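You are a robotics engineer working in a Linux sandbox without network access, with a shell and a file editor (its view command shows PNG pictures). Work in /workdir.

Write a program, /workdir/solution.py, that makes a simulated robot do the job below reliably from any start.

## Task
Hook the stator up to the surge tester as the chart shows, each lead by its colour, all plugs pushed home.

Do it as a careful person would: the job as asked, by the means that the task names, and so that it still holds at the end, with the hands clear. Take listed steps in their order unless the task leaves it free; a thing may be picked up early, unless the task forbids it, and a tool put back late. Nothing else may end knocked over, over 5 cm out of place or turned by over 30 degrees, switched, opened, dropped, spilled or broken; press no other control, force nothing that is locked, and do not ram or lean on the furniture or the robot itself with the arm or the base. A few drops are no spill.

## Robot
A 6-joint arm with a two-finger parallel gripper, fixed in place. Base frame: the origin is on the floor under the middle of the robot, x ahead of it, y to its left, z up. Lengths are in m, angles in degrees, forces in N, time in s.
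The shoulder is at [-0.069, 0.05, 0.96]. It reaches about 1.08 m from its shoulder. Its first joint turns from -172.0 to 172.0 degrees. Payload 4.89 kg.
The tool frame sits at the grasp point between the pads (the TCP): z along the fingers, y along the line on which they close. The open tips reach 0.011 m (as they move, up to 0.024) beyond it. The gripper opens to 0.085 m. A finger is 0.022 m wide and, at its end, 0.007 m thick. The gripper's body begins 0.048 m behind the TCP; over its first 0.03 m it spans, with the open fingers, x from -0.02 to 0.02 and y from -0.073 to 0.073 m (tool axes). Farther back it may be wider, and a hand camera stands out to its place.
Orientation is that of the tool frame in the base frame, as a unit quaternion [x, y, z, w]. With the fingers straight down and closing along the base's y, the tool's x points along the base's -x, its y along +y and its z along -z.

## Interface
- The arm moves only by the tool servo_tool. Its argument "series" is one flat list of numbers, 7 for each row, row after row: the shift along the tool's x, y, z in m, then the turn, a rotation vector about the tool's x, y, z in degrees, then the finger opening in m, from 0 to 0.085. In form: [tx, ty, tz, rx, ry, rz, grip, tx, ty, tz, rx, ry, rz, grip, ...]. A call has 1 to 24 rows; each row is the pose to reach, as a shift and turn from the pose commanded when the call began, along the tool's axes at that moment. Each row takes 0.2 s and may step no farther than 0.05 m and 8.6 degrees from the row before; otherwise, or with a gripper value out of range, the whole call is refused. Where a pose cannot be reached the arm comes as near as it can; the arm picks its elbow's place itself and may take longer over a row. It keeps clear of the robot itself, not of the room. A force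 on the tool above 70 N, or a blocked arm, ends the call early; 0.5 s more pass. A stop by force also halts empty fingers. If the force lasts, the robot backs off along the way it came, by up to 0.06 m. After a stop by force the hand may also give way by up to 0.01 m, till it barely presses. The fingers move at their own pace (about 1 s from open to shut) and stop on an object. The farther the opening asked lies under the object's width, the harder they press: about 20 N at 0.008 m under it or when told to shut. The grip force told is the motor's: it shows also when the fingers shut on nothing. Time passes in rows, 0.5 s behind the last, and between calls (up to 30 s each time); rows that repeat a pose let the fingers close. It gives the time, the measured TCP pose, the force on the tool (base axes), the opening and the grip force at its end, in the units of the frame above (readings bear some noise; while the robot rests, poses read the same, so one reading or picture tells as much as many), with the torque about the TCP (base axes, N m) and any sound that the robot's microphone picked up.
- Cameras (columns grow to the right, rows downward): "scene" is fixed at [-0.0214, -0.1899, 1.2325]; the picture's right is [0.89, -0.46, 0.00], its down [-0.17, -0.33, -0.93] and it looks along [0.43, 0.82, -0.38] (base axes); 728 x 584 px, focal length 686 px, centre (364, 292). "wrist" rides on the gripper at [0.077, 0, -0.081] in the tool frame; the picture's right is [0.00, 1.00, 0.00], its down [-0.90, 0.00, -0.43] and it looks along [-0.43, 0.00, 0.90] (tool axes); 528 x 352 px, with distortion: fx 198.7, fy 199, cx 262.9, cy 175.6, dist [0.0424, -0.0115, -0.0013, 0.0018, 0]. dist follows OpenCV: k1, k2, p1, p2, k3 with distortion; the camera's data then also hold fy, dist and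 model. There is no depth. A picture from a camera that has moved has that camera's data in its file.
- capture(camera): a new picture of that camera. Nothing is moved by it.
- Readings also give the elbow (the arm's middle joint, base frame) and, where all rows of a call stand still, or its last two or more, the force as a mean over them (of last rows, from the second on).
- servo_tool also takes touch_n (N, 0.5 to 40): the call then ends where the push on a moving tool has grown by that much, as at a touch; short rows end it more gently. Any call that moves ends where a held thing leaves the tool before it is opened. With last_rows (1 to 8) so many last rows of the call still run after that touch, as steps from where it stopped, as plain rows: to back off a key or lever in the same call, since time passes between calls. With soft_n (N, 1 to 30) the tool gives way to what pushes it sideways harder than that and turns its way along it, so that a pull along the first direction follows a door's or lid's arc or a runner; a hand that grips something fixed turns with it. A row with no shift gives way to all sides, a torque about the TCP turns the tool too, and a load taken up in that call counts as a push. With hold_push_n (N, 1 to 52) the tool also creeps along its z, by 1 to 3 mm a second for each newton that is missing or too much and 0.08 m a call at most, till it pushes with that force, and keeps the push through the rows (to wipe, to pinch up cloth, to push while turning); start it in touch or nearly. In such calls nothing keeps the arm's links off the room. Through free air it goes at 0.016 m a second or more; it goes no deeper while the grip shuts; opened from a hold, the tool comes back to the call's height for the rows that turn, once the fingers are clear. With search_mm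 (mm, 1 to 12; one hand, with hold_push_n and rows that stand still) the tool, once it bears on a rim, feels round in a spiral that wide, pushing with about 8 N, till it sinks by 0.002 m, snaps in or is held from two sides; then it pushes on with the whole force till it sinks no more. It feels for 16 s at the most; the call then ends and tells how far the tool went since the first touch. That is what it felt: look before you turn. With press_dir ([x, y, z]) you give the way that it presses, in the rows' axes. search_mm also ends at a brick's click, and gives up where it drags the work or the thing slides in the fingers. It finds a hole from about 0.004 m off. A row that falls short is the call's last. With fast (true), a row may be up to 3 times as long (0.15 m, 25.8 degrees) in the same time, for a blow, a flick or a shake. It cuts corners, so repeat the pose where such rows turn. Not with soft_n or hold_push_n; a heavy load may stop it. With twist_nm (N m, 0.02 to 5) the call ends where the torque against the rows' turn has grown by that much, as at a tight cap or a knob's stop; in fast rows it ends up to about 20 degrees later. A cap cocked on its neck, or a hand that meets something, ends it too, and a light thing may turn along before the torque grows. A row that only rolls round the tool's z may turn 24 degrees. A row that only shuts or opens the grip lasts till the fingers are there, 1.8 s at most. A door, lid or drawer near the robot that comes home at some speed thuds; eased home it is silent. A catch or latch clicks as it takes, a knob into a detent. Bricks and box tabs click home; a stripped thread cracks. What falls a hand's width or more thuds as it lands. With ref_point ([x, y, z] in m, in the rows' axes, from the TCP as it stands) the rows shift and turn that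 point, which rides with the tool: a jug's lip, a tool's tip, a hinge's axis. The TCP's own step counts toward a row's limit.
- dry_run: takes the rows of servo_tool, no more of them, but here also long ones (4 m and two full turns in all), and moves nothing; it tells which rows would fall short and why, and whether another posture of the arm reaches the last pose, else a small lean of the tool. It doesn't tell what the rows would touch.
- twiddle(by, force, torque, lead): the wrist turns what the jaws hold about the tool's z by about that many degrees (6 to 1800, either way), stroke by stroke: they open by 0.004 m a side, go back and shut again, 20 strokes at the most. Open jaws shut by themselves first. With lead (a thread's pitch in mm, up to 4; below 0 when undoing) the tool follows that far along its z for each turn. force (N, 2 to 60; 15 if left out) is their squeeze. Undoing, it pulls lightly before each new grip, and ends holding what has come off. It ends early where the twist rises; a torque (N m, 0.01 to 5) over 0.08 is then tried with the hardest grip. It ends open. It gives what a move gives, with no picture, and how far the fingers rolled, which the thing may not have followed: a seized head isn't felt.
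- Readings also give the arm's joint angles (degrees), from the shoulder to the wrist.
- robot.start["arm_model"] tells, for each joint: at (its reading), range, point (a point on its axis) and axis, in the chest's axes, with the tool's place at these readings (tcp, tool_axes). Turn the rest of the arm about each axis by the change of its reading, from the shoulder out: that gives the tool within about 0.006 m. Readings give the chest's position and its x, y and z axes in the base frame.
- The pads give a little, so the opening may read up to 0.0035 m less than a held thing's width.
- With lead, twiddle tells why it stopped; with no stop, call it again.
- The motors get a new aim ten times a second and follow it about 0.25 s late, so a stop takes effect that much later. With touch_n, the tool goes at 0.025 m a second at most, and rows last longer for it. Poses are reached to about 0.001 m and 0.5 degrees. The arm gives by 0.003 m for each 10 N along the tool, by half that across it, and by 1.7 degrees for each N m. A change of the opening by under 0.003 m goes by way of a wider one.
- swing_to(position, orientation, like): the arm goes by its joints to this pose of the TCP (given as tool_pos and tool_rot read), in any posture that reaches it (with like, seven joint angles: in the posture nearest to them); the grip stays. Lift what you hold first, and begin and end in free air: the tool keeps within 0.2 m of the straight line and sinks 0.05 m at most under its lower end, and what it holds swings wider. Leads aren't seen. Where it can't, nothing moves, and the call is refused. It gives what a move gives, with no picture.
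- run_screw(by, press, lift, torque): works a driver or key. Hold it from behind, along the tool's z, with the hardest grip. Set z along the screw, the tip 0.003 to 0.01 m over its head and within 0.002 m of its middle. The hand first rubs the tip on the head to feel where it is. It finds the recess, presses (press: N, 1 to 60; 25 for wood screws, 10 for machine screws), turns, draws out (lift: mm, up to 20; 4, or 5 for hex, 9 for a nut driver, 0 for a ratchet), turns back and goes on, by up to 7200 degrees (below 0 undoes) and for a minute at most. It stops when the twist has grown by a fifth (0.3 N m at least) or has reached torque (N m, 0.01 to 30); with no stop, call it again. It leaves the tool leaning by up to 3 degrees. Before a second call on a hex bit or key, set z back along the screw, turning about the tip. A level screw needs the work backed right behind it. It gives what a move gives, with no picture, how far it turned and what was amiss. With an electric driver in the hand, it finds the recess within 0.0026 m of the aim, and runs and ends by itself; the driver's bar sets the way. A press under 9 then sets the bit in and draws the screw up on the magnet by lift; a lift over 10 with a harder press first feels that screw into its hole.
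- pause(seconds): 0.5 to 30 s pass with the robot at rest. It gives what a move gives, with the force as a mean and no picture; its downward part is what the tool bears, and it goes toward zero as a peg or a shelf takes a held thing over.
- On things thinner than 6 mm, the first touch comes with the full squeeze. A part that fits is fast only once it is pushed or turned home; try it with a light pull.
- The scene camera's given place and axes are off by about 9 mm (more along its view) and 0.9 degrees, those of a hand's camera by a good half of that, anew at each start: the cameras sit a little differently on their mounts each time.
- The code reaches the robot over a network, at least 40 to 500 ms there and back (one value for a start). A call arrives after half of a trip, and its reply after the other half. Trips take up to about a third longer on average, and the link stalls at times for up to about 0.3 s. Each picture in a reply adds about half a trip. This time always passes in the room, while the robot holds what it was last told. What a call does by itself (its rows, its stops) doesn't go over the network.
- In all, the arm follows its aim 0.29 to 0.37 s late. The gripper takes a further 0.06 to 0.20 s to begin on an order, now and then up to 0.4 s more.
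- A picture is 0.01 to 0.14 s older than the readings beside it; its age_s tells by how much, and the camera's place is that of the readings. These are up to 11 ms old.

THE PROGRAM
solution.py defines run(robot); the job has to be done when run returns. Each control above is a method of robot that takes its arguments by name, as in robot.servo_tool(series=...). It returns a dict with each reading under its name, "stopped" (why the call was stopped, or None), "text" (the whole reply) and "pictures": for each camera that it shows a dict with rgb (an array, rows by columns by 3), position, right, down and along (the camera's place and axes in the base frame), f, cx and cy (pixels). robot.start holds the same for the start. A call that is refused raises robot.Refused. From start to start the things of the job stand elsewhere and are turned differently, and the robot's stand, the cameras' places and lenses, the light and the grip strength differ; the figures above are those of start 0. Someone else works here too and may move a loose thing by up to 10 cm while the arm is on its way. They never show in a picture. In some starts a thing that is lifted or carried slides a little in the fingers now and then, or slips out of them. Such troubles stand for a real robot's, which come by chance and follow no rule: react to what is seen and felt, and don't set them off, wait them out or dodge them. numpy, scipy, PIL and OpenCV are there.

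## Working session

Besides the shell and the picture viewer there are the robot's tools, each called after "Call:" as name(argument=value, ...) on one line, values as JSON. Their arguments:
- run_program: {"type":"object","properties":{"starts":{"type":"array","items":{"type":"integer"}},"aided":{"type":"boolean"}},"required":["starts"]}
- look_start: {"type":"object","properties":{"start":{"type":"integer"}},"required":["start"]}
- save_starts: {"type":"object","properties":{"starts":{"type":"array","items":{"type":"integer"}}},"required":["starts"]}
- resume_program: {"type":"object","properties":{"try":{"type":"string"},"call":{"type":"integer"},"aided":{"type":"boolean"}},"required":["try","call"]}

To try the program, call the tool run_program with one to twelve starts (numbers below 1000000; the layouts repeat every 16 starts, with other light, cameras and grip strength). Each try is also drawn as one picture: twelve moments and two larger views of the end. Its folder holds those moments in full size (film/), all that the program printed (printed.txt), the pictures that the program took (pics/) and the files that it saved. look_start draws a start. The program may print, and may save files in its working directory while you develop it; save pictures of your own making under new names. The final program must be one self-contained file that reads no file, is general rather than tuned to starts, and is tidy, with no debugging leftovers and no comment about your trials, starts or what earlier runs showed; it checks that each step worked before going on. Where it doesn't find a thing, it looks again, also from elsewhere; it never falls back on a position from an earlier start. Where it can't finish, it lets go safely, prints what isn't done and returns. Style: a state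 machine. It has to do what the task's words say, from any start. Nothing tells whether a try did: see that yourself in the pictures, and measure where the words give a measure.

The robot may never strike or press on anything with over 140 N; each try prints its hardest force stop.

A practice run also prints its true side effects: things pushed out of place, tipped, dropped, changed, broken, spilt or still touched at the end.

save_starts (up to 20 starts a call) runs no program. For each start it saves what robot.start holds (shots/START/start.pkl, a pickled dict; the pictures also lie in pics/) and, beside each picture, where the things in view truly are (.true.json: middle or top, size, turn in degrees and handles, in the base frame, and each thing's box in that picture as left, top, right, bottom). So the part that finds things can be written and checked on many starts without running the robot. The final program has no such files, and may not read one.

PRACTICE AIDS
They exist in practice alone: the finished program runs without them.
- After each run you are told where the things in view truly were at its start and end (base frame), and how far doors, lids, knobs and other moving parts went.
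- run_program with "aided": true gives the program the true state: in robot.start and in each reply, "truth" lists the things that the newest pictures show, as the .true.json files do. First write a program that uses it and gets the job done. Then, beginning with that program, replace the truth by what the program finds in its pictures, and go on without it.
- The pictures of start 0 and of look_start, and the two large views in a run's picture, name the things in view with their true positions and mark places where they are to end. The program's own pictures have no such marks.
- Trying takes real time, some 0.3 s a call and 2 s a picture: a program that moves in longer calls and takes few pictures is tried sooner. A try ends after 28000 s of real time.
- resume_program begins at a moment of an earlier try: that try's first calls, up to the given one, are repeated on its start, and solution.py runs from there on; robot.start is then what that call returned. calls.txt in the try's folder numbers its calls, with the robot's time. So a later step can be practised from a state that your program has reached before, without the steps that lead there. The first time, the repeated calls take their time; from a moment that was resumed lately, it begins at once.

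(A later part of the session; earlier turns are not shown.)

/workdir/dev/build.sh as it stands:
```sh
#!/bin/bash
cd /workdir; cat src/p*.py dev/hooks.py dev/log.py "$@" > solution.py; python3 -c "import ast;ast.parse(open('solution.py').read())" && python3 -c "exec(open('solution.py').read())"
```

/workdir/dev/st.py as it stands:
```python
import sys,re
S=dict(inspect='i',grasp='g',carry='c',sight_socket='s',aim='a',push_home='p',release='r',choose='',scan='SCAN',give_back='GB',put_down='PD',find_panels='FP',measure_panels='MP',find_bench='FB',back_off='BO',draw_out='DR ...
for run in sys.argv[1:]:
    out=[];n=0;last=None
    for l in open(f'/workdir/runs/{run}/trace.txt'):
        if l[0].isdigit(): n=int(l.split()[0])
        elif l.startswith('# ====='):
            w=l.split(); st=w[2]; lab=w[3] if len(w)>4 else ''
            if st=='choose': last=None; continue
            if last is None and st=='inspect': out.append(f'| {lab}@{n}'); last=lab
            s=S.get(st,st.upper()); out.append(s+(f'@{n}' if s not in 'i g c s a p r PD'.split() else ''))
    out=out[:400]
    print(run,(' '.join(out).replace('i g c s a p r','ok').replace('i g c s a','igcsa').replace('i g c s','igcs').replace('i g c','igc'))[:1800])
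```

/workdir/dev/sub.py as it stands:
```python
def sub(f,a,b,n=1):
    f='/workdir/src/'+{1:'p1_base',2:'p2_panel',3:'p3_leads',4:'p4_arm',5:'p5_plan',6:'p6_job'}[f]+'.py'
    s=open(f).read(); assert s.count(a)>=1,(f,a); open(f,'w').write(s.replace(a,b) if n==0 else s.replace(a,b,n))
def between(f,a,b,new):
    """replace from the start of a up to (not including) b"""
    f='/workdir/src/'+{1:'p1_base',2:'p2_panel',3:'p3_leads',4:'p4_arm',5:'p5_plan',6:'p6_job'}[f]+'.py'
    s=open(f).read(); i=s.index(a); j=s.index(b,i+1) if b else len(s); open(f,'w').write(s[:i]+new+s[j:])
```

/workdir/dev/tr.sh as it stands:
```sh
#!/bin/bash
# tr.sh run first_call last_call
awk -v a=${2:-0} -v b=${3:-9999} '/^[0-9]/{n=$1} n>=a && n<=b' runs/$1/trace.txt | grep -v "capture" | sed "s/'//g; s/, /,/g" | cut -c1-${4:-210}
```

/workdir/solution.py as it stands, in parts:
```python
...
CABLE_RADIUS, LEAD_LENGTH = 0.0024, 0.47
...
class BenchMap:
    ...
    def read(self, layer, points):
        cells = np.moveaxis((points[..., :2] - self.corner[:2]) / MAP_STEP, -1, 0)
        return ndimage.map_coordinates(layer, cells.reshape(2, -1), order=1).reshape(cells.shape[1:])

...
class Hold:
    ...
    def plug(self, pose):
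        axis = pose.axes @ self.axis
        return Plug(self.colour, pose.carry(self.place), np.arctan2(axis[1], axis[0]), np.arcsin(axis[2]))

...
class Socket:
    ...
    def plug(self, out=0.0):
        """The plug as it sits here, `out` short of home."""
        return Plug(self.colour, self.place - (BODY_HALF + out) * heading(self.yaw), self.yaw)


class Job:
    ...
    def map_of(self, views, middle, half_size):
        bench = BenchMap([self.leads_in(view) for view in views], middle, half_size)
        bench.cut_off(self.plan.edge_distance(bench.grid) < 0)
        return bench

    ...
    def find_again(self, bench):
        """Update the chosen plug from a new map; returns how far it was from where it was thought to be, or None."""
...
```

Call:
run_program(starts=[140,141,142,143,145,146,154,155])

```text
start 140: the program ran to its end; ended at 1204 s after 598 calls; force stops 0; side effects: none; picture: runs/027_start140/film.png
truly, at the start (base frame, m): red test lead middle [0.349, 0.592, 0.743]; red test plug middle [0.349, 0.85, 0.746], turned 3.0 degrees; red test plug middle [0.349, 0.334, 0.746], turned 7.0 degrees; yellow test lead middle [0.443, 0.521, 0.744]; yellow test plug middle [0.457, 0.777, 0.746], turned -13.0 degrees; yellow test plug middle [0.438, 0.264, 0.746], turned 173.0 degrees; blue test lead middle [0.31, 0.523, 0.743]; blue test plug middle [0.318, 0.78, 0.746], turned 0.0 degrees; blue test plug middle [0.3, 0.265, 0.746], turned 169.0 degrees; black test lead middle [0.434, 0.685, 0.743]; black test plug middle [0.45, 0.941, 0.746], turned 1.0 degrees; black test plug middle [0.363, 0.442, 0.746], turned 141.0 degrees; green test lead middle [0.473, 0.607, 0.743]; green test plug middle [0.474, 0.864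, 0.746], turned 4.0 degrees; green test plug middle [0.471, 0.349, 0.746], turned 6.0 degrees
truly, at the end (base frame, m): red test lead middle [0.379, 0.625, 0.758]; red test plug middle [0.491, 0.794, 0.78], turned 3.0 degrees; red test plug middle [0.488, 0.472, 0.78], turned -100.0 degrees; yellow test lead middle [0.392, 0.569, 0.756]; yellow test plug middle [0.495, 0.755, 0.78], turned -82.0 degrees; yellow test plug middle [0.485, 0.392, 0.78], turned -93.0 degrees; blue test lead middle [0.368, 0.61, 0.759]; blue test plug middle [0.5, 0.715, 0.78], turned -83.0 degrees; blue test plug middle [0.49, 0.552, 0.78], turned -99.0 degrees; black test lead middle [0.377, 0.581, 0.759]; black test plug middle [0.505, 0.675, 0.78], turned -82.0 degrees; black test plug middle [0.487, 0.432, 0.78], turned -93.0 degrees; green test lead middle [0.367, 0.574, 0.761]; green test plug middle [0.509, 0.636, 0.78], turned -84.0 degrees; green test plug middle [0.489, 0.512, 0.78], turned -92.0 degrees; stator contact block middle [0.595, 0.468, 0.831], turned -92.0 degrees
All ten plugs are home.
10 seated; {'scan': 5, 'inspect': 26, 'draw_out': 7, 'reseat': 2, 'tow': 4, 'check': 3, 'fetch': 1} pushes 10 last finish

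start 141: the program ran to its end; ended at 970 s after 416 calls; force stops 0; side effects: none; picture: runs/027_start141/film.png
truly, at the start (base frame, m): red test lead middle [0.317, 0.484, 0.743]; red test plug middle [0.3, 0.741, 0.746], turned 6.0 degrees; red test plug middle [0.333, 0.226, 0.746], turned 10.0 degrees; yellow test lead middle [0.452, 0.624, 0.743]; yellow test plug middle [0.409, 0.874, 0.746], turned 11.0 degrees; yellow test plug middle [0.466, 0.372, 0.746], turned -3.0 degrees; blue test lead middle [0.281, 0.671, 0.743]; blue test plug middle [0.303, 0.928, 0.746], turned -3.0 degrees; blue test plug middle [0.258, 0.414, 0.746], turned 167.0 degrees; black test lead middle [0.446, 0.517, 0.744]; black test plug middle [0.393, 0.761, 0.747], turned 25.0 degrees; black test plug middle [0.451, 0.26, 0.746], turned -179.0 degrees; green test lead middle [0.378, 0.553, 0.743]; green test plug middle [0.338, 0.808, 0.746], turned 11.0 degrees; green test plug middle [0.417, 0.298, 0.746], turned 176.0 degrees; small rotor middle [0.41, 0.125, 0.807], turned -90.0 degrees
truly, at the end (base frame, m): red test lead middle [0.362, 0.56, 0.757]; red test plug middle [0.448, 0.74, 0.78], turned -80.0 degrees; red test plug middle [0.493, 0.426, 0.78], turned -89.0 degrees; yellow test lead middle [0.375, 0.514, 0.757]; yellow test plug middle [0.454, 0.7, 0.78], turned -80.0 degrees; yellow test plug middle [0.493, 0.346, 0.78], turned 106.0 degrees; blue test lead middle [0.343, 0.569, 0.759]; blue test plug middle [0.459, 0.661, 0.78], turned -81.0 degrees; blue test plug middle [0.492, 0.506, 0.78], turned -118.0 degrees; black test lead middle [0.36, 0.509, 0.756]; black test plug middle [0.465, 0.621, 0.78], turned -64.0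 degrees; black test plug middle [0.493, 0.386, 0.78], turned -91.0 degrees; green test lead middle [0.383, 0.535, 0.76]; green test plug middle [0.471, 0.582, 0.78], turned -82.0 degrees; green test plug middle [0.492, 0.466, 0.78], turned -91.0 degrees; stator contact block middle [0.6, 0.427, 0.831], turned -89.0 degrees
All ten plugs are home.
10 seated; {'scan': 1, 'inspect': 16, 'draw_out': 2, 'put_down': 1, 'check': 1} pushes 10 last finish

start 142: the program ran to its end; ended at 831 s after 386 calls; force stops 0; side effects: none; picture: runs/027_start142/film.png
truly, at the start (base frame, m): red test lead middle [0.299, 0.542, 0.743]; red test plug middle [0.299, 0.8, 0.746], turned 3.0 degrees; red test plug middle [0.299, 0.284, 0.746], turned 5.0 degrees; yellow test lead middle [0.391, 0.639, 0.743]; yellow test plug middle [0.363, 0.895, 0.746], turned 8.0 degrees; yellow test plug middle [0.398, 0.381, 0.746], turned 173.0 degrees; blue test lead middle [0.248, 0.564, 0.743]; blue test plug middle [0.255, 0.822, 0.746], turned 1.0 degrees; blue test plug middle [0.24, 0.306, 0.746], turned 170.0 degrees; black test lead middle [0.427, 0.546, 0.744]; black test plug middle [0.407, 0.802, 0.746], turned 178.0 degrees; black test plug middle [0.445, 0.29, 0.747], turned -9.0 degrees; green test lead middle [0.434, 0.472, 0.743]; green test plug middle [0.427, 0.727, 0.746], turned 2.0 degrees; green test plug middle [0.433, 0.217, 0.746], turned 176.0 degrees; stator contact block middle [0.568, 0.41, 0.831], turned -90.0 degrees
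truly, at the end (base frame, m): red test lead middle [0.356, 0.57, 0.761]; red test plug middle [0.461, 0.753, 0.78], turned -77.0 degrees; red test plug middle [0.461, 0.411, 0.78], turned -110.0 degrees; yellow test lead middle [0.374, 0.519, 0.757]; yellow test plug middle [0.463, 0.714, 0.78], turned -85.0 degrees; yellow test plug middle [0.461, 0.331, 0.78], turned -93.0 degrees; blue test lead middle [0.332, 0.577, 0.759]; blue test plug middle [0.465, 0.674, 0.78], turned -92.0 degrees; blue test plug middle [0.461, 0.491, 0.78], turned -95.0 degrees; black test lead middle [0.349, 0.514, 0.76]; black test plug middle [0.467, 0.634, 0.78], turned -87.0 degrees; black test plug middle [0.461, 0.371, 0.78], turned -111.0 degrees; green test lead middle [0.359, 0.488, 0.761]; green test plug middle [0.469, 0.594, 0.78], turned -87.0 degrees; green test plug middle [0.461, 0.451, 0.78], turned -90.0 degrees; stator contact block middle [0.568, 0.41, 0.831], turned -90.0 degrees
All ten plugs are home.
10 seated; {'scan': 2, 'inspect': 15, 'draw_out': 2, 'tow': 1, 'check': 1} pushes 10 last finish

start 143: the program ran to its end; ended at 831 s after 396 calls; force stops 0; side effects: none; picture: runs/027_start143/film.png
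truly, at the start (base frame, m): red test lead middle [0.296, 0.58, 0.743]; red test plug middle [0.295, 0.838, 0.746], turned 3.0 degrees; red test plug middle [0.295, 0.322, 0.746], turned 7.0 degrees; yellow test lead middle [0.387, 0.663, 0.743]; yellow test plug middle [0.402, 0.921, 0.746], turned -1.0 degrees; yellow test plug middle [0.369, 0.406, 0.746], turned 174.0 degrees; blue test lead middle [0.247, 0.583, 0.743]; blue test plug middle [0.243, 0.841, 0.746], turned 3.0 degrees; blue test plug middle [0.249, 0.325, 0.746], turned 172.0 degrees; black test lead middle [0.403, 0.571, 0.743]; black test plug middle [0.411, 0.829, 0.746], turned 3.0 degrees; black test plug middle [0.395, 0.314, 0.746], turned 20.0 degrees; green test lead middle [0.326, 0.664, 0.743]; green test plug middle [0.314, 0.922, 0.746], turned 4.0 degrees; green test plug middle [0.337, 0.406, 0.746], turned 171.0 degrees
truly, at the end (base frame, m): red test lead middle [0.35, 0.661, 0.758]; red test plug middle [0.468, 0.827, 0.78], turned -88.0 degrees; red test plug middle [0.452, 0.49, 0.78], turned 77.0 degrees; yellow test lead middle [0.353, 0.613, 0.756]; yellow test plug middle [0.467, 0.787, 0.78], turned -89.0 degrees; yellow test plug middle [0.429, 0.414, 0.78], turned 87.0 degrees; blue test lead middle [0.341, 0.674, 0.76]; blue test plug middle [0.467, 0.747, 0.78], turned -88.0 degrees; blue test plug middle [0.476, 0.566, 0.78], turned -99.0 degrees; black test lead middle [0.341, 0.617, 0.758]; black test plug middle [0.466, 0.707, 0.78], turned -90.0 degrees; black test plug middle [0.441, 0.452, 0.78], turned 76.0 degrees; green test lead middle [0.359, 0.635, 0.756]; green test plug middle [0.466, 0.667, 0.78], turned -93.0 degrees; green test plug middle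 [0.464, 0.528, 0.78], turned 78.0 degrees; stator contact block middle [0.555, 0.458, 0.831], turned -107.0 degrees
All ten plugs are home.
10 seated; {'scan': 1, 'inspect': 14, 'draw_out': 2, 'put_down': 1, 'check': 1} pushes 10 last finish

start 145: the program ran to its end; ended at 1462 s after 623 calls; force stops 0; side effects: none; picture: runs/027_start145/film.png
truly, at the start (base frame, m): red test lead middle [0.312, -0.536, 0.743]; red test plug middle [0.494, -0.353, 0.746], turned -42.0 degrees; red test plug middle [0.129, -0.718, 0.746], turned -40.0 degrees; yellow test lead middle [0.327, -0.688, 0.743]; yellow test plug middle [0.468, -0.472, 0.746], turned -39.0 degrees; yellow test plug middle [0.195, -0.91, 0.746], turned 148.0 degrees; blue test lead middle [0.264, -0.525, 0.743]; blue test plug middle [0.439, -0.337, 0.746], turned -41.0 degrees; blue test plug middle [0.087, -0.714, 0.746], turned 128.0 degrees; black test lead middle [0.387, -0.695, 0.743]; black test plug middle [0.521, -0.474, 0.746], turned -29.0 degrees; black test plug middle [0.253, -0.915, 0.746], turned 0.0 degrees; green test lead middle [0.361, -0.534, 0.743]; green test plug middle [0.541, -0.349, 0.746], turned -42.0 degrees; green test plug middle [0.18, -0.718, 0.746], turned 123.0 degrees
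truly, at the end (base frame, m): red test lead middle [0.376, -0.508, 0.761]; red test plug middle [0.579, -0.492, 0.78], turned -131.0 degrees; red test plug middle [0.32, -0.688, 0.78], turned 46.0 degrees; yellow test lead middle [0.342, -0.585, 0.755]; yellow test plug middle [0.551, -0.521, 0.78], turned -134.0 degrees; yellow test plug middle [0.265, -0.746, 0.78], turned 72.0 degrees; blue test lead middle [0.354, -0.503, 0.758]; blue test plug middle [0.523, -0.549, 0.78], turned 37.0 degrees; blue test plug middle [0.375, -0.63, 0.78], turned -139.0 degrees; black test lead middle [0.38, -0.604, 0.763]; black test plug middle [0.495, -0.577, 0.78], turned -135.0 degrees; black test plug middle [0.292, -0.717, 0.78], turned -134.0 degrees; green test lead middle [0.349, -0.524, 0.754]; green test plug middle [0.466, -0.606, 0.78], turned -135.0 degrees; green test plug middle [0.347, -0.659, 0.78], turned -145.0 degrees; stator contact block middle [0.397, -0.762, 0.831], turned -134.0 degrees
All ten plugs are home.
10 seated; {'scan': 7, 'free_lead': 6, 'peel': 5, 'inspect': 16, 'put_down': 3, 'reseat': 1, 'check': 1} pushes 10 last finish

start 146: the program ran to its end; ended at 1020 s after 434 calls; force stops 0; side effects: none; picture: runs/027_start146/film.png
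truly, at the start (base frame, m): red test lead middle [0.306, 0.515, 0.743]; red test plug middle [0.297, 0.769, 0.746], turned 18.0 degrees; red test plug middle [0.305, 0.259, 0.746], turned 6.0 degrees; yellow test lead middle [0.367, 0.51, 0.743]; yellow test plug middle [0.367, 0.768, 0.746], turned 2.0 degrees; yellow test plug middle [0.367, 0.252, 0.746], turned 177.0 degrees; blue test lead middle [0.243, 0.463, 0.743]; blue test plug middle [0.245, 0.721, 0.746], turned 2.0 degrees; blue test plug middle [0.24, 0.205, 0.746], turned 156.0 degrees; black test lead middle [0.428, 0.465, 0.743]; black test plug middle [0.428, 0.722, 0.746], turned -4.0 degrees; black test plug middle [0.442, 0.209, 0.746], turned -178.0 degrees; green test lead middle [0.265, 0.593, 0.743]; green test plug middle [0.257, 0.85, 0.746], turned 6.0 degrees; green test plug middle [0.311, 0.347, 0.746], turned -153.0 degrees
truly, at the end (base frame, m): red test lead middle [0.347, 0.531, 0.757]; red test plug middle [0.46, 0.711, 0.78], turned -86.0 degrees; red test plug middle [0.425, 0.369, 0.78], turned 98.0 degrees; yellow test lead middle [0.359, 0.478, 0.756]; yellow test plug middle [0.462, 0.671, 0.78], turned -84.0 degrees; yellow test plug middle [0.429, 0.289, 0.78], turned 101.0 degrees; blue test lead middle [0.314, 0.535, 0.758]; blue test plug middle [0.465, 0.632, 0.78], turned -87.0 degrees; blue test plug middle [0.421, 0.449, 0.78], turned 93.0 degrees; black test lead middle [0.33, 0.468, 0.756]; black test plug middle [0.467, 0.592, 0.78], turned -72.0 degrees; black test plug middle [0.427, 0.329, 0.78], turned 95.0 degrees; green test lead middle [0.347, 0.544, 0.76]; green test plug middle [0.469, 0.552, 0.78], turned 91.0 degrees; green test plug middle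 [0.423, 0.409, 0.78], turned -93.0 degrees; stator contact block middle [0.532, 0.374, 0.831], turned -87.0 degrees
All ten plugs are home.
10 seated; {'scan': 2, 'free_lead': 1, 'peel': 1, 'inspect': 16, 'draw_out': 3, 'put_down': 1, 'check': 1} pushes 10 last finish

start 154: the program ran to its end; ended at 1025 s after 481 calls; force stops 0; side effects: none; picture: runs/027_start154/film.png
truly, at the start (base frame, m): red test lead middle [0.343, 0.528, 0.743]; red test plug middle [0.343, 0.786, 0.746], turned 3.0 degrees; red test plug middle [0.343, 0.27, 0.746], turned 6.0 degrees; yellow test lead middle [0.495, 0.394, 0.744]; yellow test plug middle [0.488, 0.636, 0.746], turned -22.0 degrees; yellow test plug middle [0.564, 0.153, 0.746], turned 16.0 degrees; blue test lead middle [0.429, 0.618, 0.743]; blue test plug middle [0.432, 0.875, 0.746], turned 2.0 degrees; blue test plug middle [0.425, 0.364, 0.747], turned -24.0 degrees; black test lead middle [0.412, 0.485, 0.744]; black test plug middle [0.418, 0.74, 0.746], turned 178.0 degrees; black test plug middle [0.417, 0.229, 0.746], turned -1.0 degrees; green test lead middle [0.382, 0.496, 0.743]; green test plug middle [0.377, 0.754, 0.746], turned 3.0 degrees; green test plug middle [0.385, 0.238, 0.746], turned 166.0 degrees; small rotor middle [0.46, 0.075, 0.807], turned -90.0 degrees
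truly, at the end (base frame, m): red test lead middle [0.389, 0.541, 0.758]; red test plug middle [0.502, 0.701, 0.78], turned -93.0 degrees; red test plug middle [0.496, 0.374, 0.78], turned 83.0 degrees; yellow test lead middle [0.424, 0.487, 0.762]; yellow test plug middle [0.503, 0.661, 0.78], turned -87.0 degrees; yellow test plug middle [0.484, 0.295, 0.78], turned -99.0 degrees; blue test lead middle [0.436, 0.599, 0.762]; blue test plug middle [0.504, 0.621, 0.78], turned -89.0 degrees; blue test plug middle [0.509, 0.453, 0.78], turned -101.0 degrees; black test lead middle [0.408, 0.481, 0.756]; black test plug middle [0.504, 0.581, 0.78], turned -89.0 degrees; black test plug middle [0.49, 0.335, 0.78], turned 82.0 degrees; green test lead middle [0.371, 0.472, 0.761]; green test plug middle [0.505, 0.541, 0.78], turned -89.0 degrees; green test plug middle [0.503, 0.414, 0.78], turned 83.0 degrees; stator contact block middle [0.602, 0.357, 0.831], turned -99.0 degrees
All ten plugs are home.
10 seated; {'scan': 3, 'free_lead': 2, 'peel': 2, 'inspect': 15, 'draw_out': 1, 'put_down': 2, 'check': 2, 'reseat': 1} pushes 10 last finish

start 155: the program ran to its end; ended at 1008 s after 446 calls; force stops 0; side effects: none; picture: runs/027_start155/film.png
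truly, at the start (base frame, m): red test lead middle [0.354, 0.539, 0.744]; red test plug middle [0.424, 0.778, 0.746], turned -33.0 degrees; red test plug middle [0.348, 0.284, 0.746], turned 179.0 degrees; yellow test lead middle [0.49, 0.626, 0.743]; yellow test plug middle [0.502, 0.882, 0.746], turned 178.0 degrees; yellow test plug middle [0.492, 0.369, 0.746], turned 1.0 degrees; blue test lead middle [0.326, 0.644, 0.744]; blue test plug middle [0.344, 0.898, 0.746], turned -180.0 degrees; blue test plug middle [0.323, 0.387, 0.746], turned -5.0 degrees; black test lead middle [0.461, 0.526, 0.743]; black test plug middle [0.448, 0.784, 0.746], turned 8.0 degrees; black test plug middle [0.49, 0.271, 0.746], turned -172.0 degrees; green test lead middle [0.35, 0.605, 0.743]; green test plug middle [0.308, 0.86, 0.746], turned 7.0 degrees; green test plug middle [0.392, 0.351, 0.746], turned 176.0 degrees
truly, at the end (base frame, m): red test lead middle [0.39, 0.548, 0.758]; red test plug middle [0.471, 0.729, 0.78], turned 106.0 degrees; red test plug middle [0.526, 0.416, 0.78], turned 94.0 degrees; yellow test lead middle [0.43, 0.498, 0.755]; yellow test plug middle [0.484, 0.691, 0.78], turned 106.0 degrees; yellow test plug middle [0.531, 0.336, 0.78], turned 95.0 degrees; blue test lead middle [0.377, 0.563, 0.759]; blue test plug middle [0.496, 0.653, 0.78], turned -66.0 degrees; blue test plug middle [0.521, 0.495, 0.78], turned -84.0 degrees; black test lead middle [0.406, 0.489, 0.756]; black test plug middle [0.508, 0.615, 0.78], turned 100.0 degrees; black test plug middle [0.528, 0.376, 0.78], turned 103.0 degrees; green test lead middle [0.403, 0.545, 0.76]; green test plug middle [0.52, 0.577, 0.78], turned -79.0 degrees; green test plug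 middle [0.523, 0.456, 0.78], turned 96.0 degrees; stator contact block middle [0.633, 0.423, 0.831], turned -86.0 degrees
All ten plugs are home.
10 seated; {'scan': 3, 'free_lead': 2, 'peel': 1, 'inspect': 14, 'draw_out': 1, 'tow': 1, 'check': 1} pushes 10 last finish
```

```bash
cd /workdir && cat dev/gaps.py && python3 dev/gaps.py 027; python3 dev/st.py 027_start140
```

```text
import re,sys,glob,numpy as np,collections
D=collections.defaultdict(list)
for run in sorted(sum((glob.glob('runs/%s*'%a) for a in sys.argv[1:]),[])):
    try: L=open(run+'/trace.txt').read()
    except: continue
    if '===== check' not in L: continue
    L=L[L.rindex('===== check'):]
    G=re.findall(r'fit_seated_plug -> \[(\w+), (\S+), (\S+)\]\n# judge -> \[(\w+), (\w+)\]',L)
    if len(G)==10:
        print(run[5:],' '.join('%s%5.1f(%.1f)'%(g[3][:2],1000*float(g[1]),float(g[2])) for g in G))
        for g in G: D[g[3]].append(1000*float(g[1]))
for k,v in D.items(): print(k,len(v),'%.1f %.1f'%(np.mean(v),np.std(v)),'max %.1f'%max(v))
027_start140 A -1.3(1.0) B -0.3(1.0) C -0.2(1.0) SE -1.3(1.0) EA  0.1(1.0) U -0.1(1.0) V -0.9(1.0) W -0.1(1.0) TH  0.8(0.8) FR -0.1(1.0)
027_start141 A -0.8(1.0) B -0.9(1.0) C  0.1(1.0) SE -1.0(1.0) EA -0.8(1.0) U -0.2(1.0) V -0.6(1.0) W -0.2(1.0) TH  0.7(0.8) FR -0.4(1.0)
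027_start142 A -1.2(1.0) B -1.0(1.0) C -0.7(1.0) SE -1.3(1.0) EA -1.2(1.0) U -0.8(1.0) V -1.6(1.0) W -0.9(1.0) TH  0.5(0.6) FR -0.8(1.0)
027_start143 A -1.0(1.0) B -0.8(1.0) C -0.1(1.0) SE -1.0(1.0) EA -0.7(1.0) U -0.3(1.0) V -0.6(1.0) W -0.8(1.0) TH  0.7(0.5) FR -0.5(1.0)
027_start145 A -1.2(1.0) B -1.1(1.0) C -0.6(1.0) SE -1.1(1.0) EA -0.7(1.0) U -1.0(1.0) V -1.2(1.0) W -0.1(1.0) TH  0.5(0.6) FR -0.3(1.0)
027_start146 A -1.1(1.0) B -0.6(1.0) C -0.5(1.0) SE -1.3(1.0) EA -0.7(1.0) U -0.6(1.0) V -1.2(0.9) W -0.2(1.0) TH  0.6(0.8) FR -0.3(1.0)
027_start154 A -1.4(1.0) B -1.6(1.0) C -0.8(1.0) SE -1.2(1.0) EA -1.6(1.0) U -0.2(1.0) V -1.6(0.9) W  0.1(1.0) TH  0.8(0.6) FR -0.3(1.0)
027_start155 A -0.9(1.0) B -0.5(1.0) C  0.1(1.0) SE -0.9(1.0) EA -0.8(1.0) U -0.0(1.0) V -0.6(0.9) W  0.0(1.0) TH  0.8(0.7) FR  0.0(1.0)
A 8 -1.1 0.2 max -0.8
B 8 -0.9 0.4 max -0.3
C 8 -0.3 0.3 max 0.1
SENSE 8 -1.1 0.1 max -0.9
EARTH 8 -0.8 0.5 max 0.1
U 8 -0.4 0.3 max -0.0
V 8 -1.0 0.4 max -0.6
W 8 -0.3 0.3 max 0.1
TH 8 0.7 0.1 max 0.8
FRAME 8 -0.3 0.2 max 0.0
027_start140 FB@0 FP@0 MP@3 SCAN@18 | FRAME@24 i DRAW@27 i DRAW@45 ok | EARTH@88 i DRAW@92 i DRAW@105 i DRAW@124 ok | B@169 i ok RESEAT@203 r | V@215 i ok | SENSE@249 i i DRAW@255 i i TOW@279 DRAW@282 i TOW@299 ok | TH@343 i i TOW@351 SCAN@355 | A@362 ok | U@395 ok | W@425 ok | C@456 ok CHECK@486 SCAN@492 | TH@499 i i TOW@504 SCAN@508 FETCH@515 SCAN@530 | TH@537 ok CHECK@568 RESEAT@576 r CHECK@589 FINISH@597
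```

View /workdir/runs/027_start140/film.png

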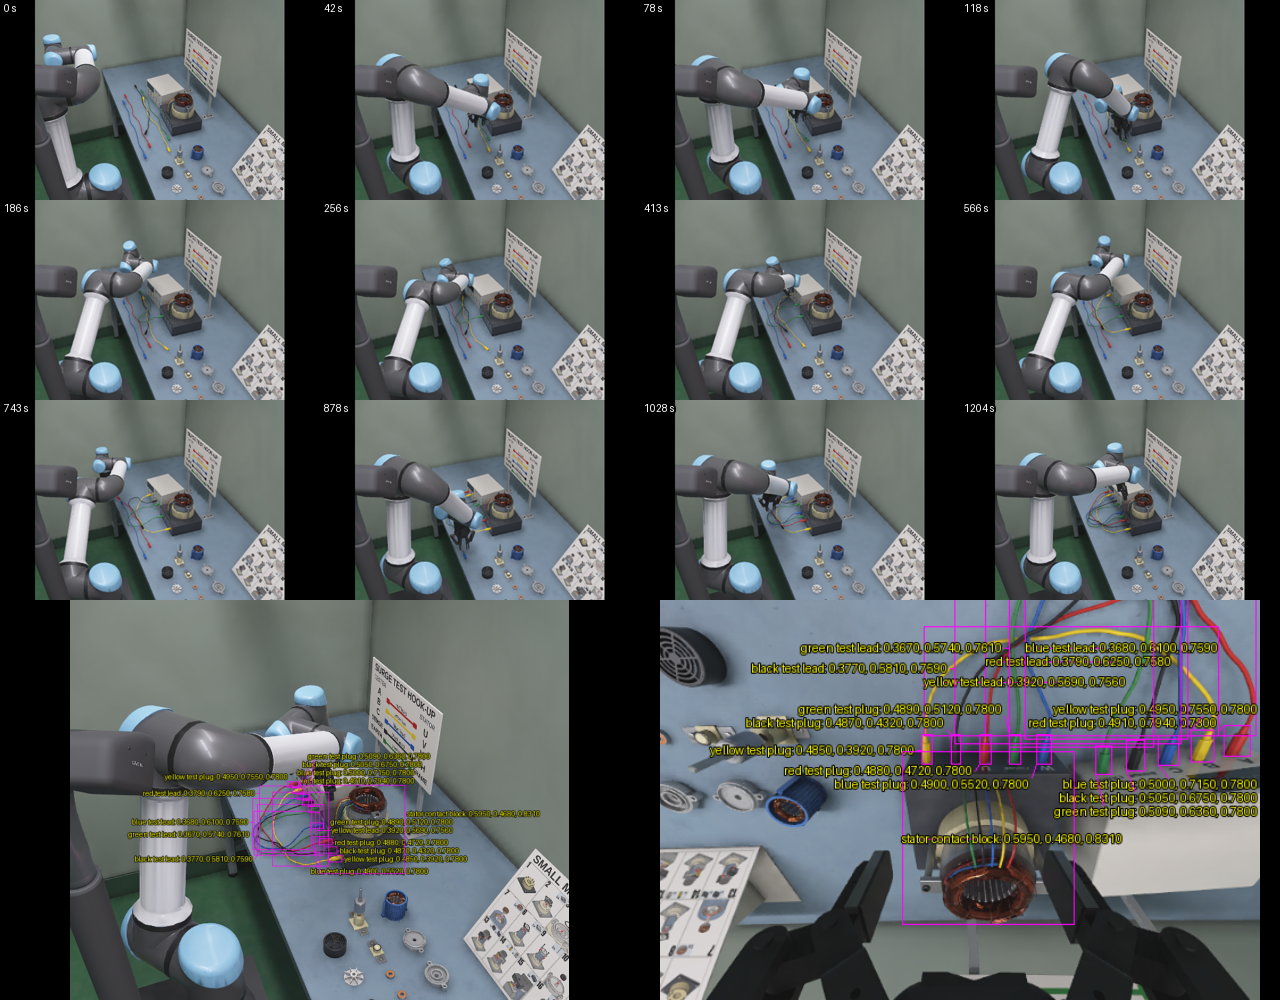

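```bash
cd /workdir && dev/tr.sh 027_start140 343 358 200 | grep '^#'; dev/tr.sh 027_start140 497 540 200 | grep '^#'; cat dev/insp.py; dev/py dev/insp.py 027_start140:343:356 027_start140:499:545
```

```text
# ===== choose SENSE black cpu30
# ===== inspect TH black cpu30
# loose_plugs -> [black@[0.3599,0.4965,0.7465] y270.6 p-0.0 c16]
# replace_plug -> black@[0.3599,0.4965,0.7465] y270.6 p-0.0 c16
# ===== inspect TH black cpu30
# loose_plugs -> [black@[0.3602,0.4968,0.7465] y271.1 p0.0 c20]
# replace_plug -> black@[0.3602,0.4968,0.7465] y271.1 p0.0 c20
# grasp -> pinch P[0.36,0.5066,0.7668] y271 t20 w17 cr2.75
# ===== tow TH black cpu30
# loose_plugs -> []
# ===== scan TH black cpu31
# loose_plugs -> []
# loose_plugs -> []
# loose_plugs -> []
# loose_plugs -> []
# loose_plugs -> [black@[0.3578,0.5328,0.7465] y269.9 p0.0 c90,black@[0.3599,0.4961,0.7465] y272.7 p0.0 c90]
# clutter -> 999
# ===== choose SENSE black cpu41
# ===== inspect TH black cpu41
# loose_plugs -> [black@[0.3604,0.497,0.7465] y271.3 p0.0 c27]
# replace_plug -> black@[0.3604,0.497,0.7465] y271.3 p0.0 c27
# ===== inspect TH black cpu41
# loose_plugs -> [black@[0.3598,0.4962,0.7465] y272.5 p-0.0 c20]
# replace_plug -> black@[0.3598,0.4962,0.7465] y272.5 p-0.0 c20
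# grasp -> pinch P[0.3594,0.5061,0.7668] y273 t20 w24 cr1.87
# ===== tow TH black cpu42
# loose_plugs -> []
# ===== scan TH black cpu42
# loose_plugs -> []
# loose_plugs -> []
# loose_plugs -> []
# loose_plugs -> []
# loose_plugs -> []
# clutter -> 1031
# ===== fetch SENSE black cpu45
# cable_pinch -> pinch P[0.3321,0.701,0.766] y-80 t10 w14 cr0.00
# touch_down -> -0.0002
# ===== scan SENSE black cpu45
# loose_plugs -> []
# loose_plugs -> []
# loose_plugs -> []
# loose_plugs -> []
# loose_plugs -> [black@[0.3364,0.584,0.7465] y260.3 p0.0 c90]
# clutter -> 915
# ===== choose SENSE black cpu48
# ===== inspect TH black cpu48
# loose_plugs -> [black@[0.3376,0.585,0.7465] y260.4 p-0.0 c20]
# replace_plug -> black@[0.3376,0.585,0.7465] y260.4 p-0.0 c20
# grasp -> pinch P[0.3392,0.5948,0.7668] y260 t20 w17 cr1.70
# ===== grasp TH black cpu48
from data import *
def views_at(run,ns):
    return [v for v in job_views('/workdir/runs/'+run) if v[0] in ns]
if __name__=='__main__':
    ims=[]
    for a in sys.argv[1:]:
        run,lo,hi=a.split(':')
        for n,st,v,P in views_at(run,range(int(lo),int(hi)+1)):
            s=LeadView(v,P); im=np.clip(v.rgb*130/np.median(v.rgb[s.open]),0,255)[...,::-1].astype(np.uint8).copy()
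            im[cv2.morphologyEx(s.open.astype(np.uint8),cv2.MORPH_GRADIENT,disc(1))>0]=(255,0,255)
            cv2.putText(im,f'{run} {n} {st}',(4,14),0,0.5,(0,255,255),1); ims.append(im)
    mont(ims,min(3,len(ims)),'/workdir/tmp/m.png')
```

View /workdir/tmp/m.png

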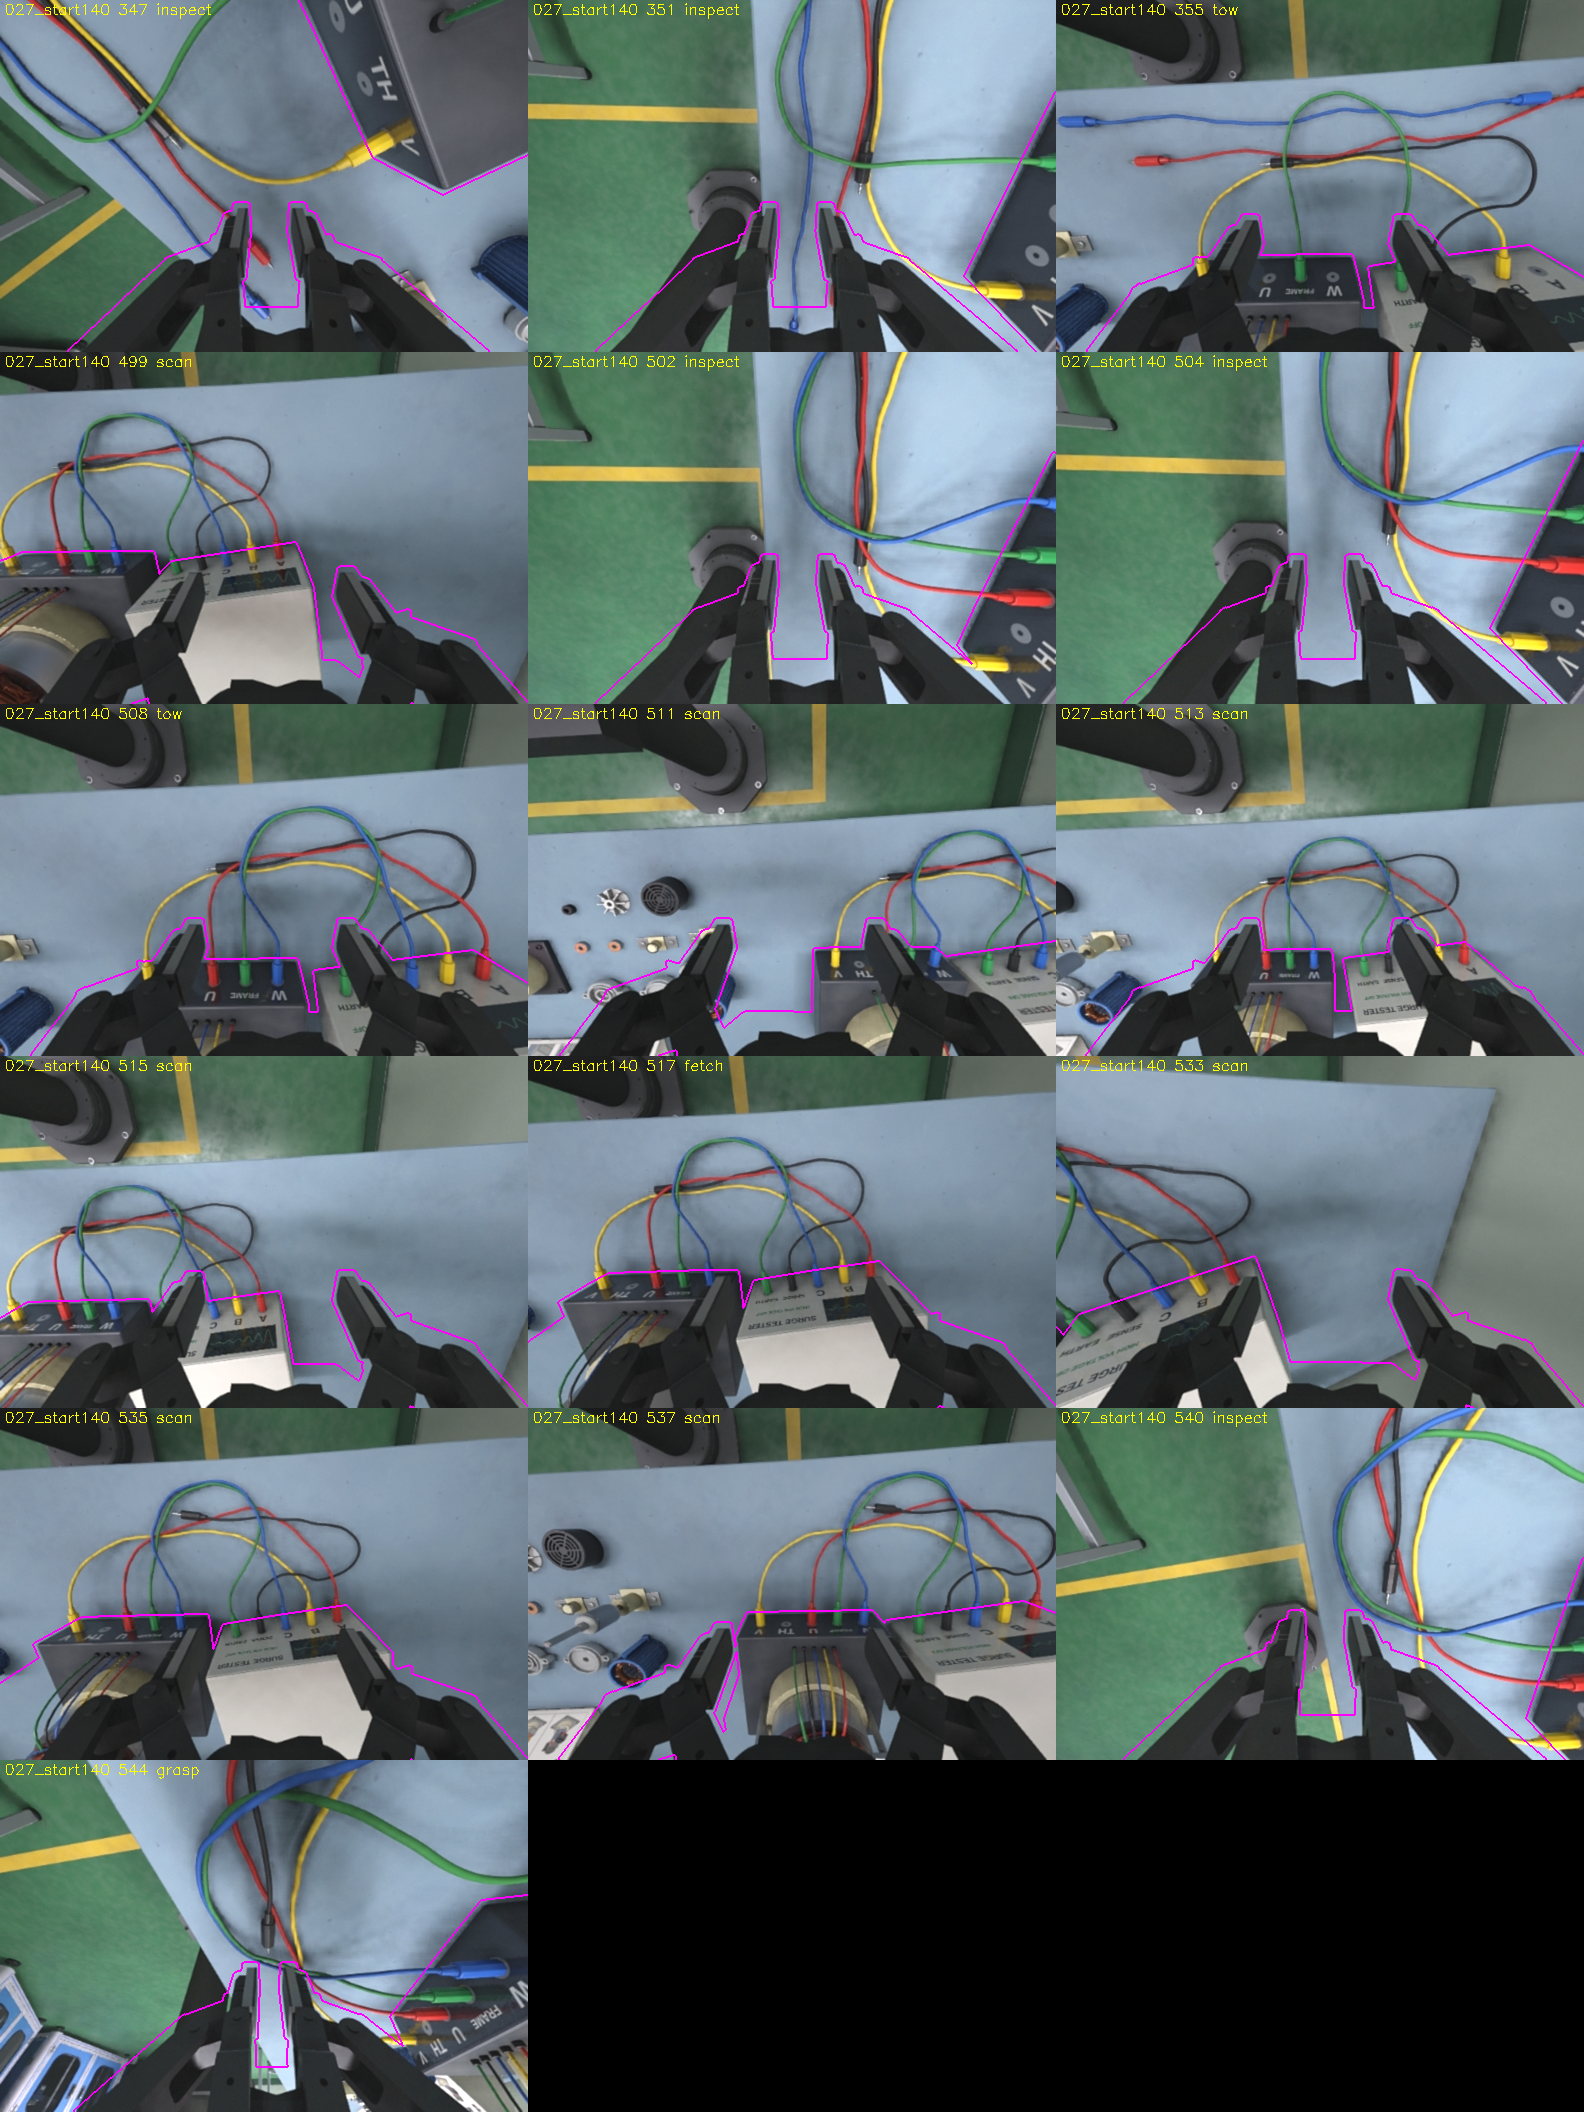

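```bash
cd /workdir && cat > tmp/e.py <<'E'
import sys; sys.path.insert(0,'/workdir/dev')
from sub import sub
sub(6,'''        """Map the chosen plug with a good stretch of its cable; tells whether it is still there."""
''','''        """Map the chosen plug with a good stretch of its cable; tells whether either of them is still there."""
''')
sub(6,'''        return self.find_again(self.map_of([view], middle, 0.3)) is not None
''','''        bench = self.map_of([view], middle, 0.3)
        if self.find_again(bench) is None:
            cable = bench.cable(self.plug, LEAD_LENGTH - 0.02)
            if len(cable) < 20:
                return False
            self.plug.cable, self.close_up = cable, bench
        return True
''')
E
python3 tmp/e.py && dev/build.sh && python3 -c "import ast;ast.parse(open('solution.py').read())" && awk 'length>120' src/p*.py
```

```text
(no output)
```

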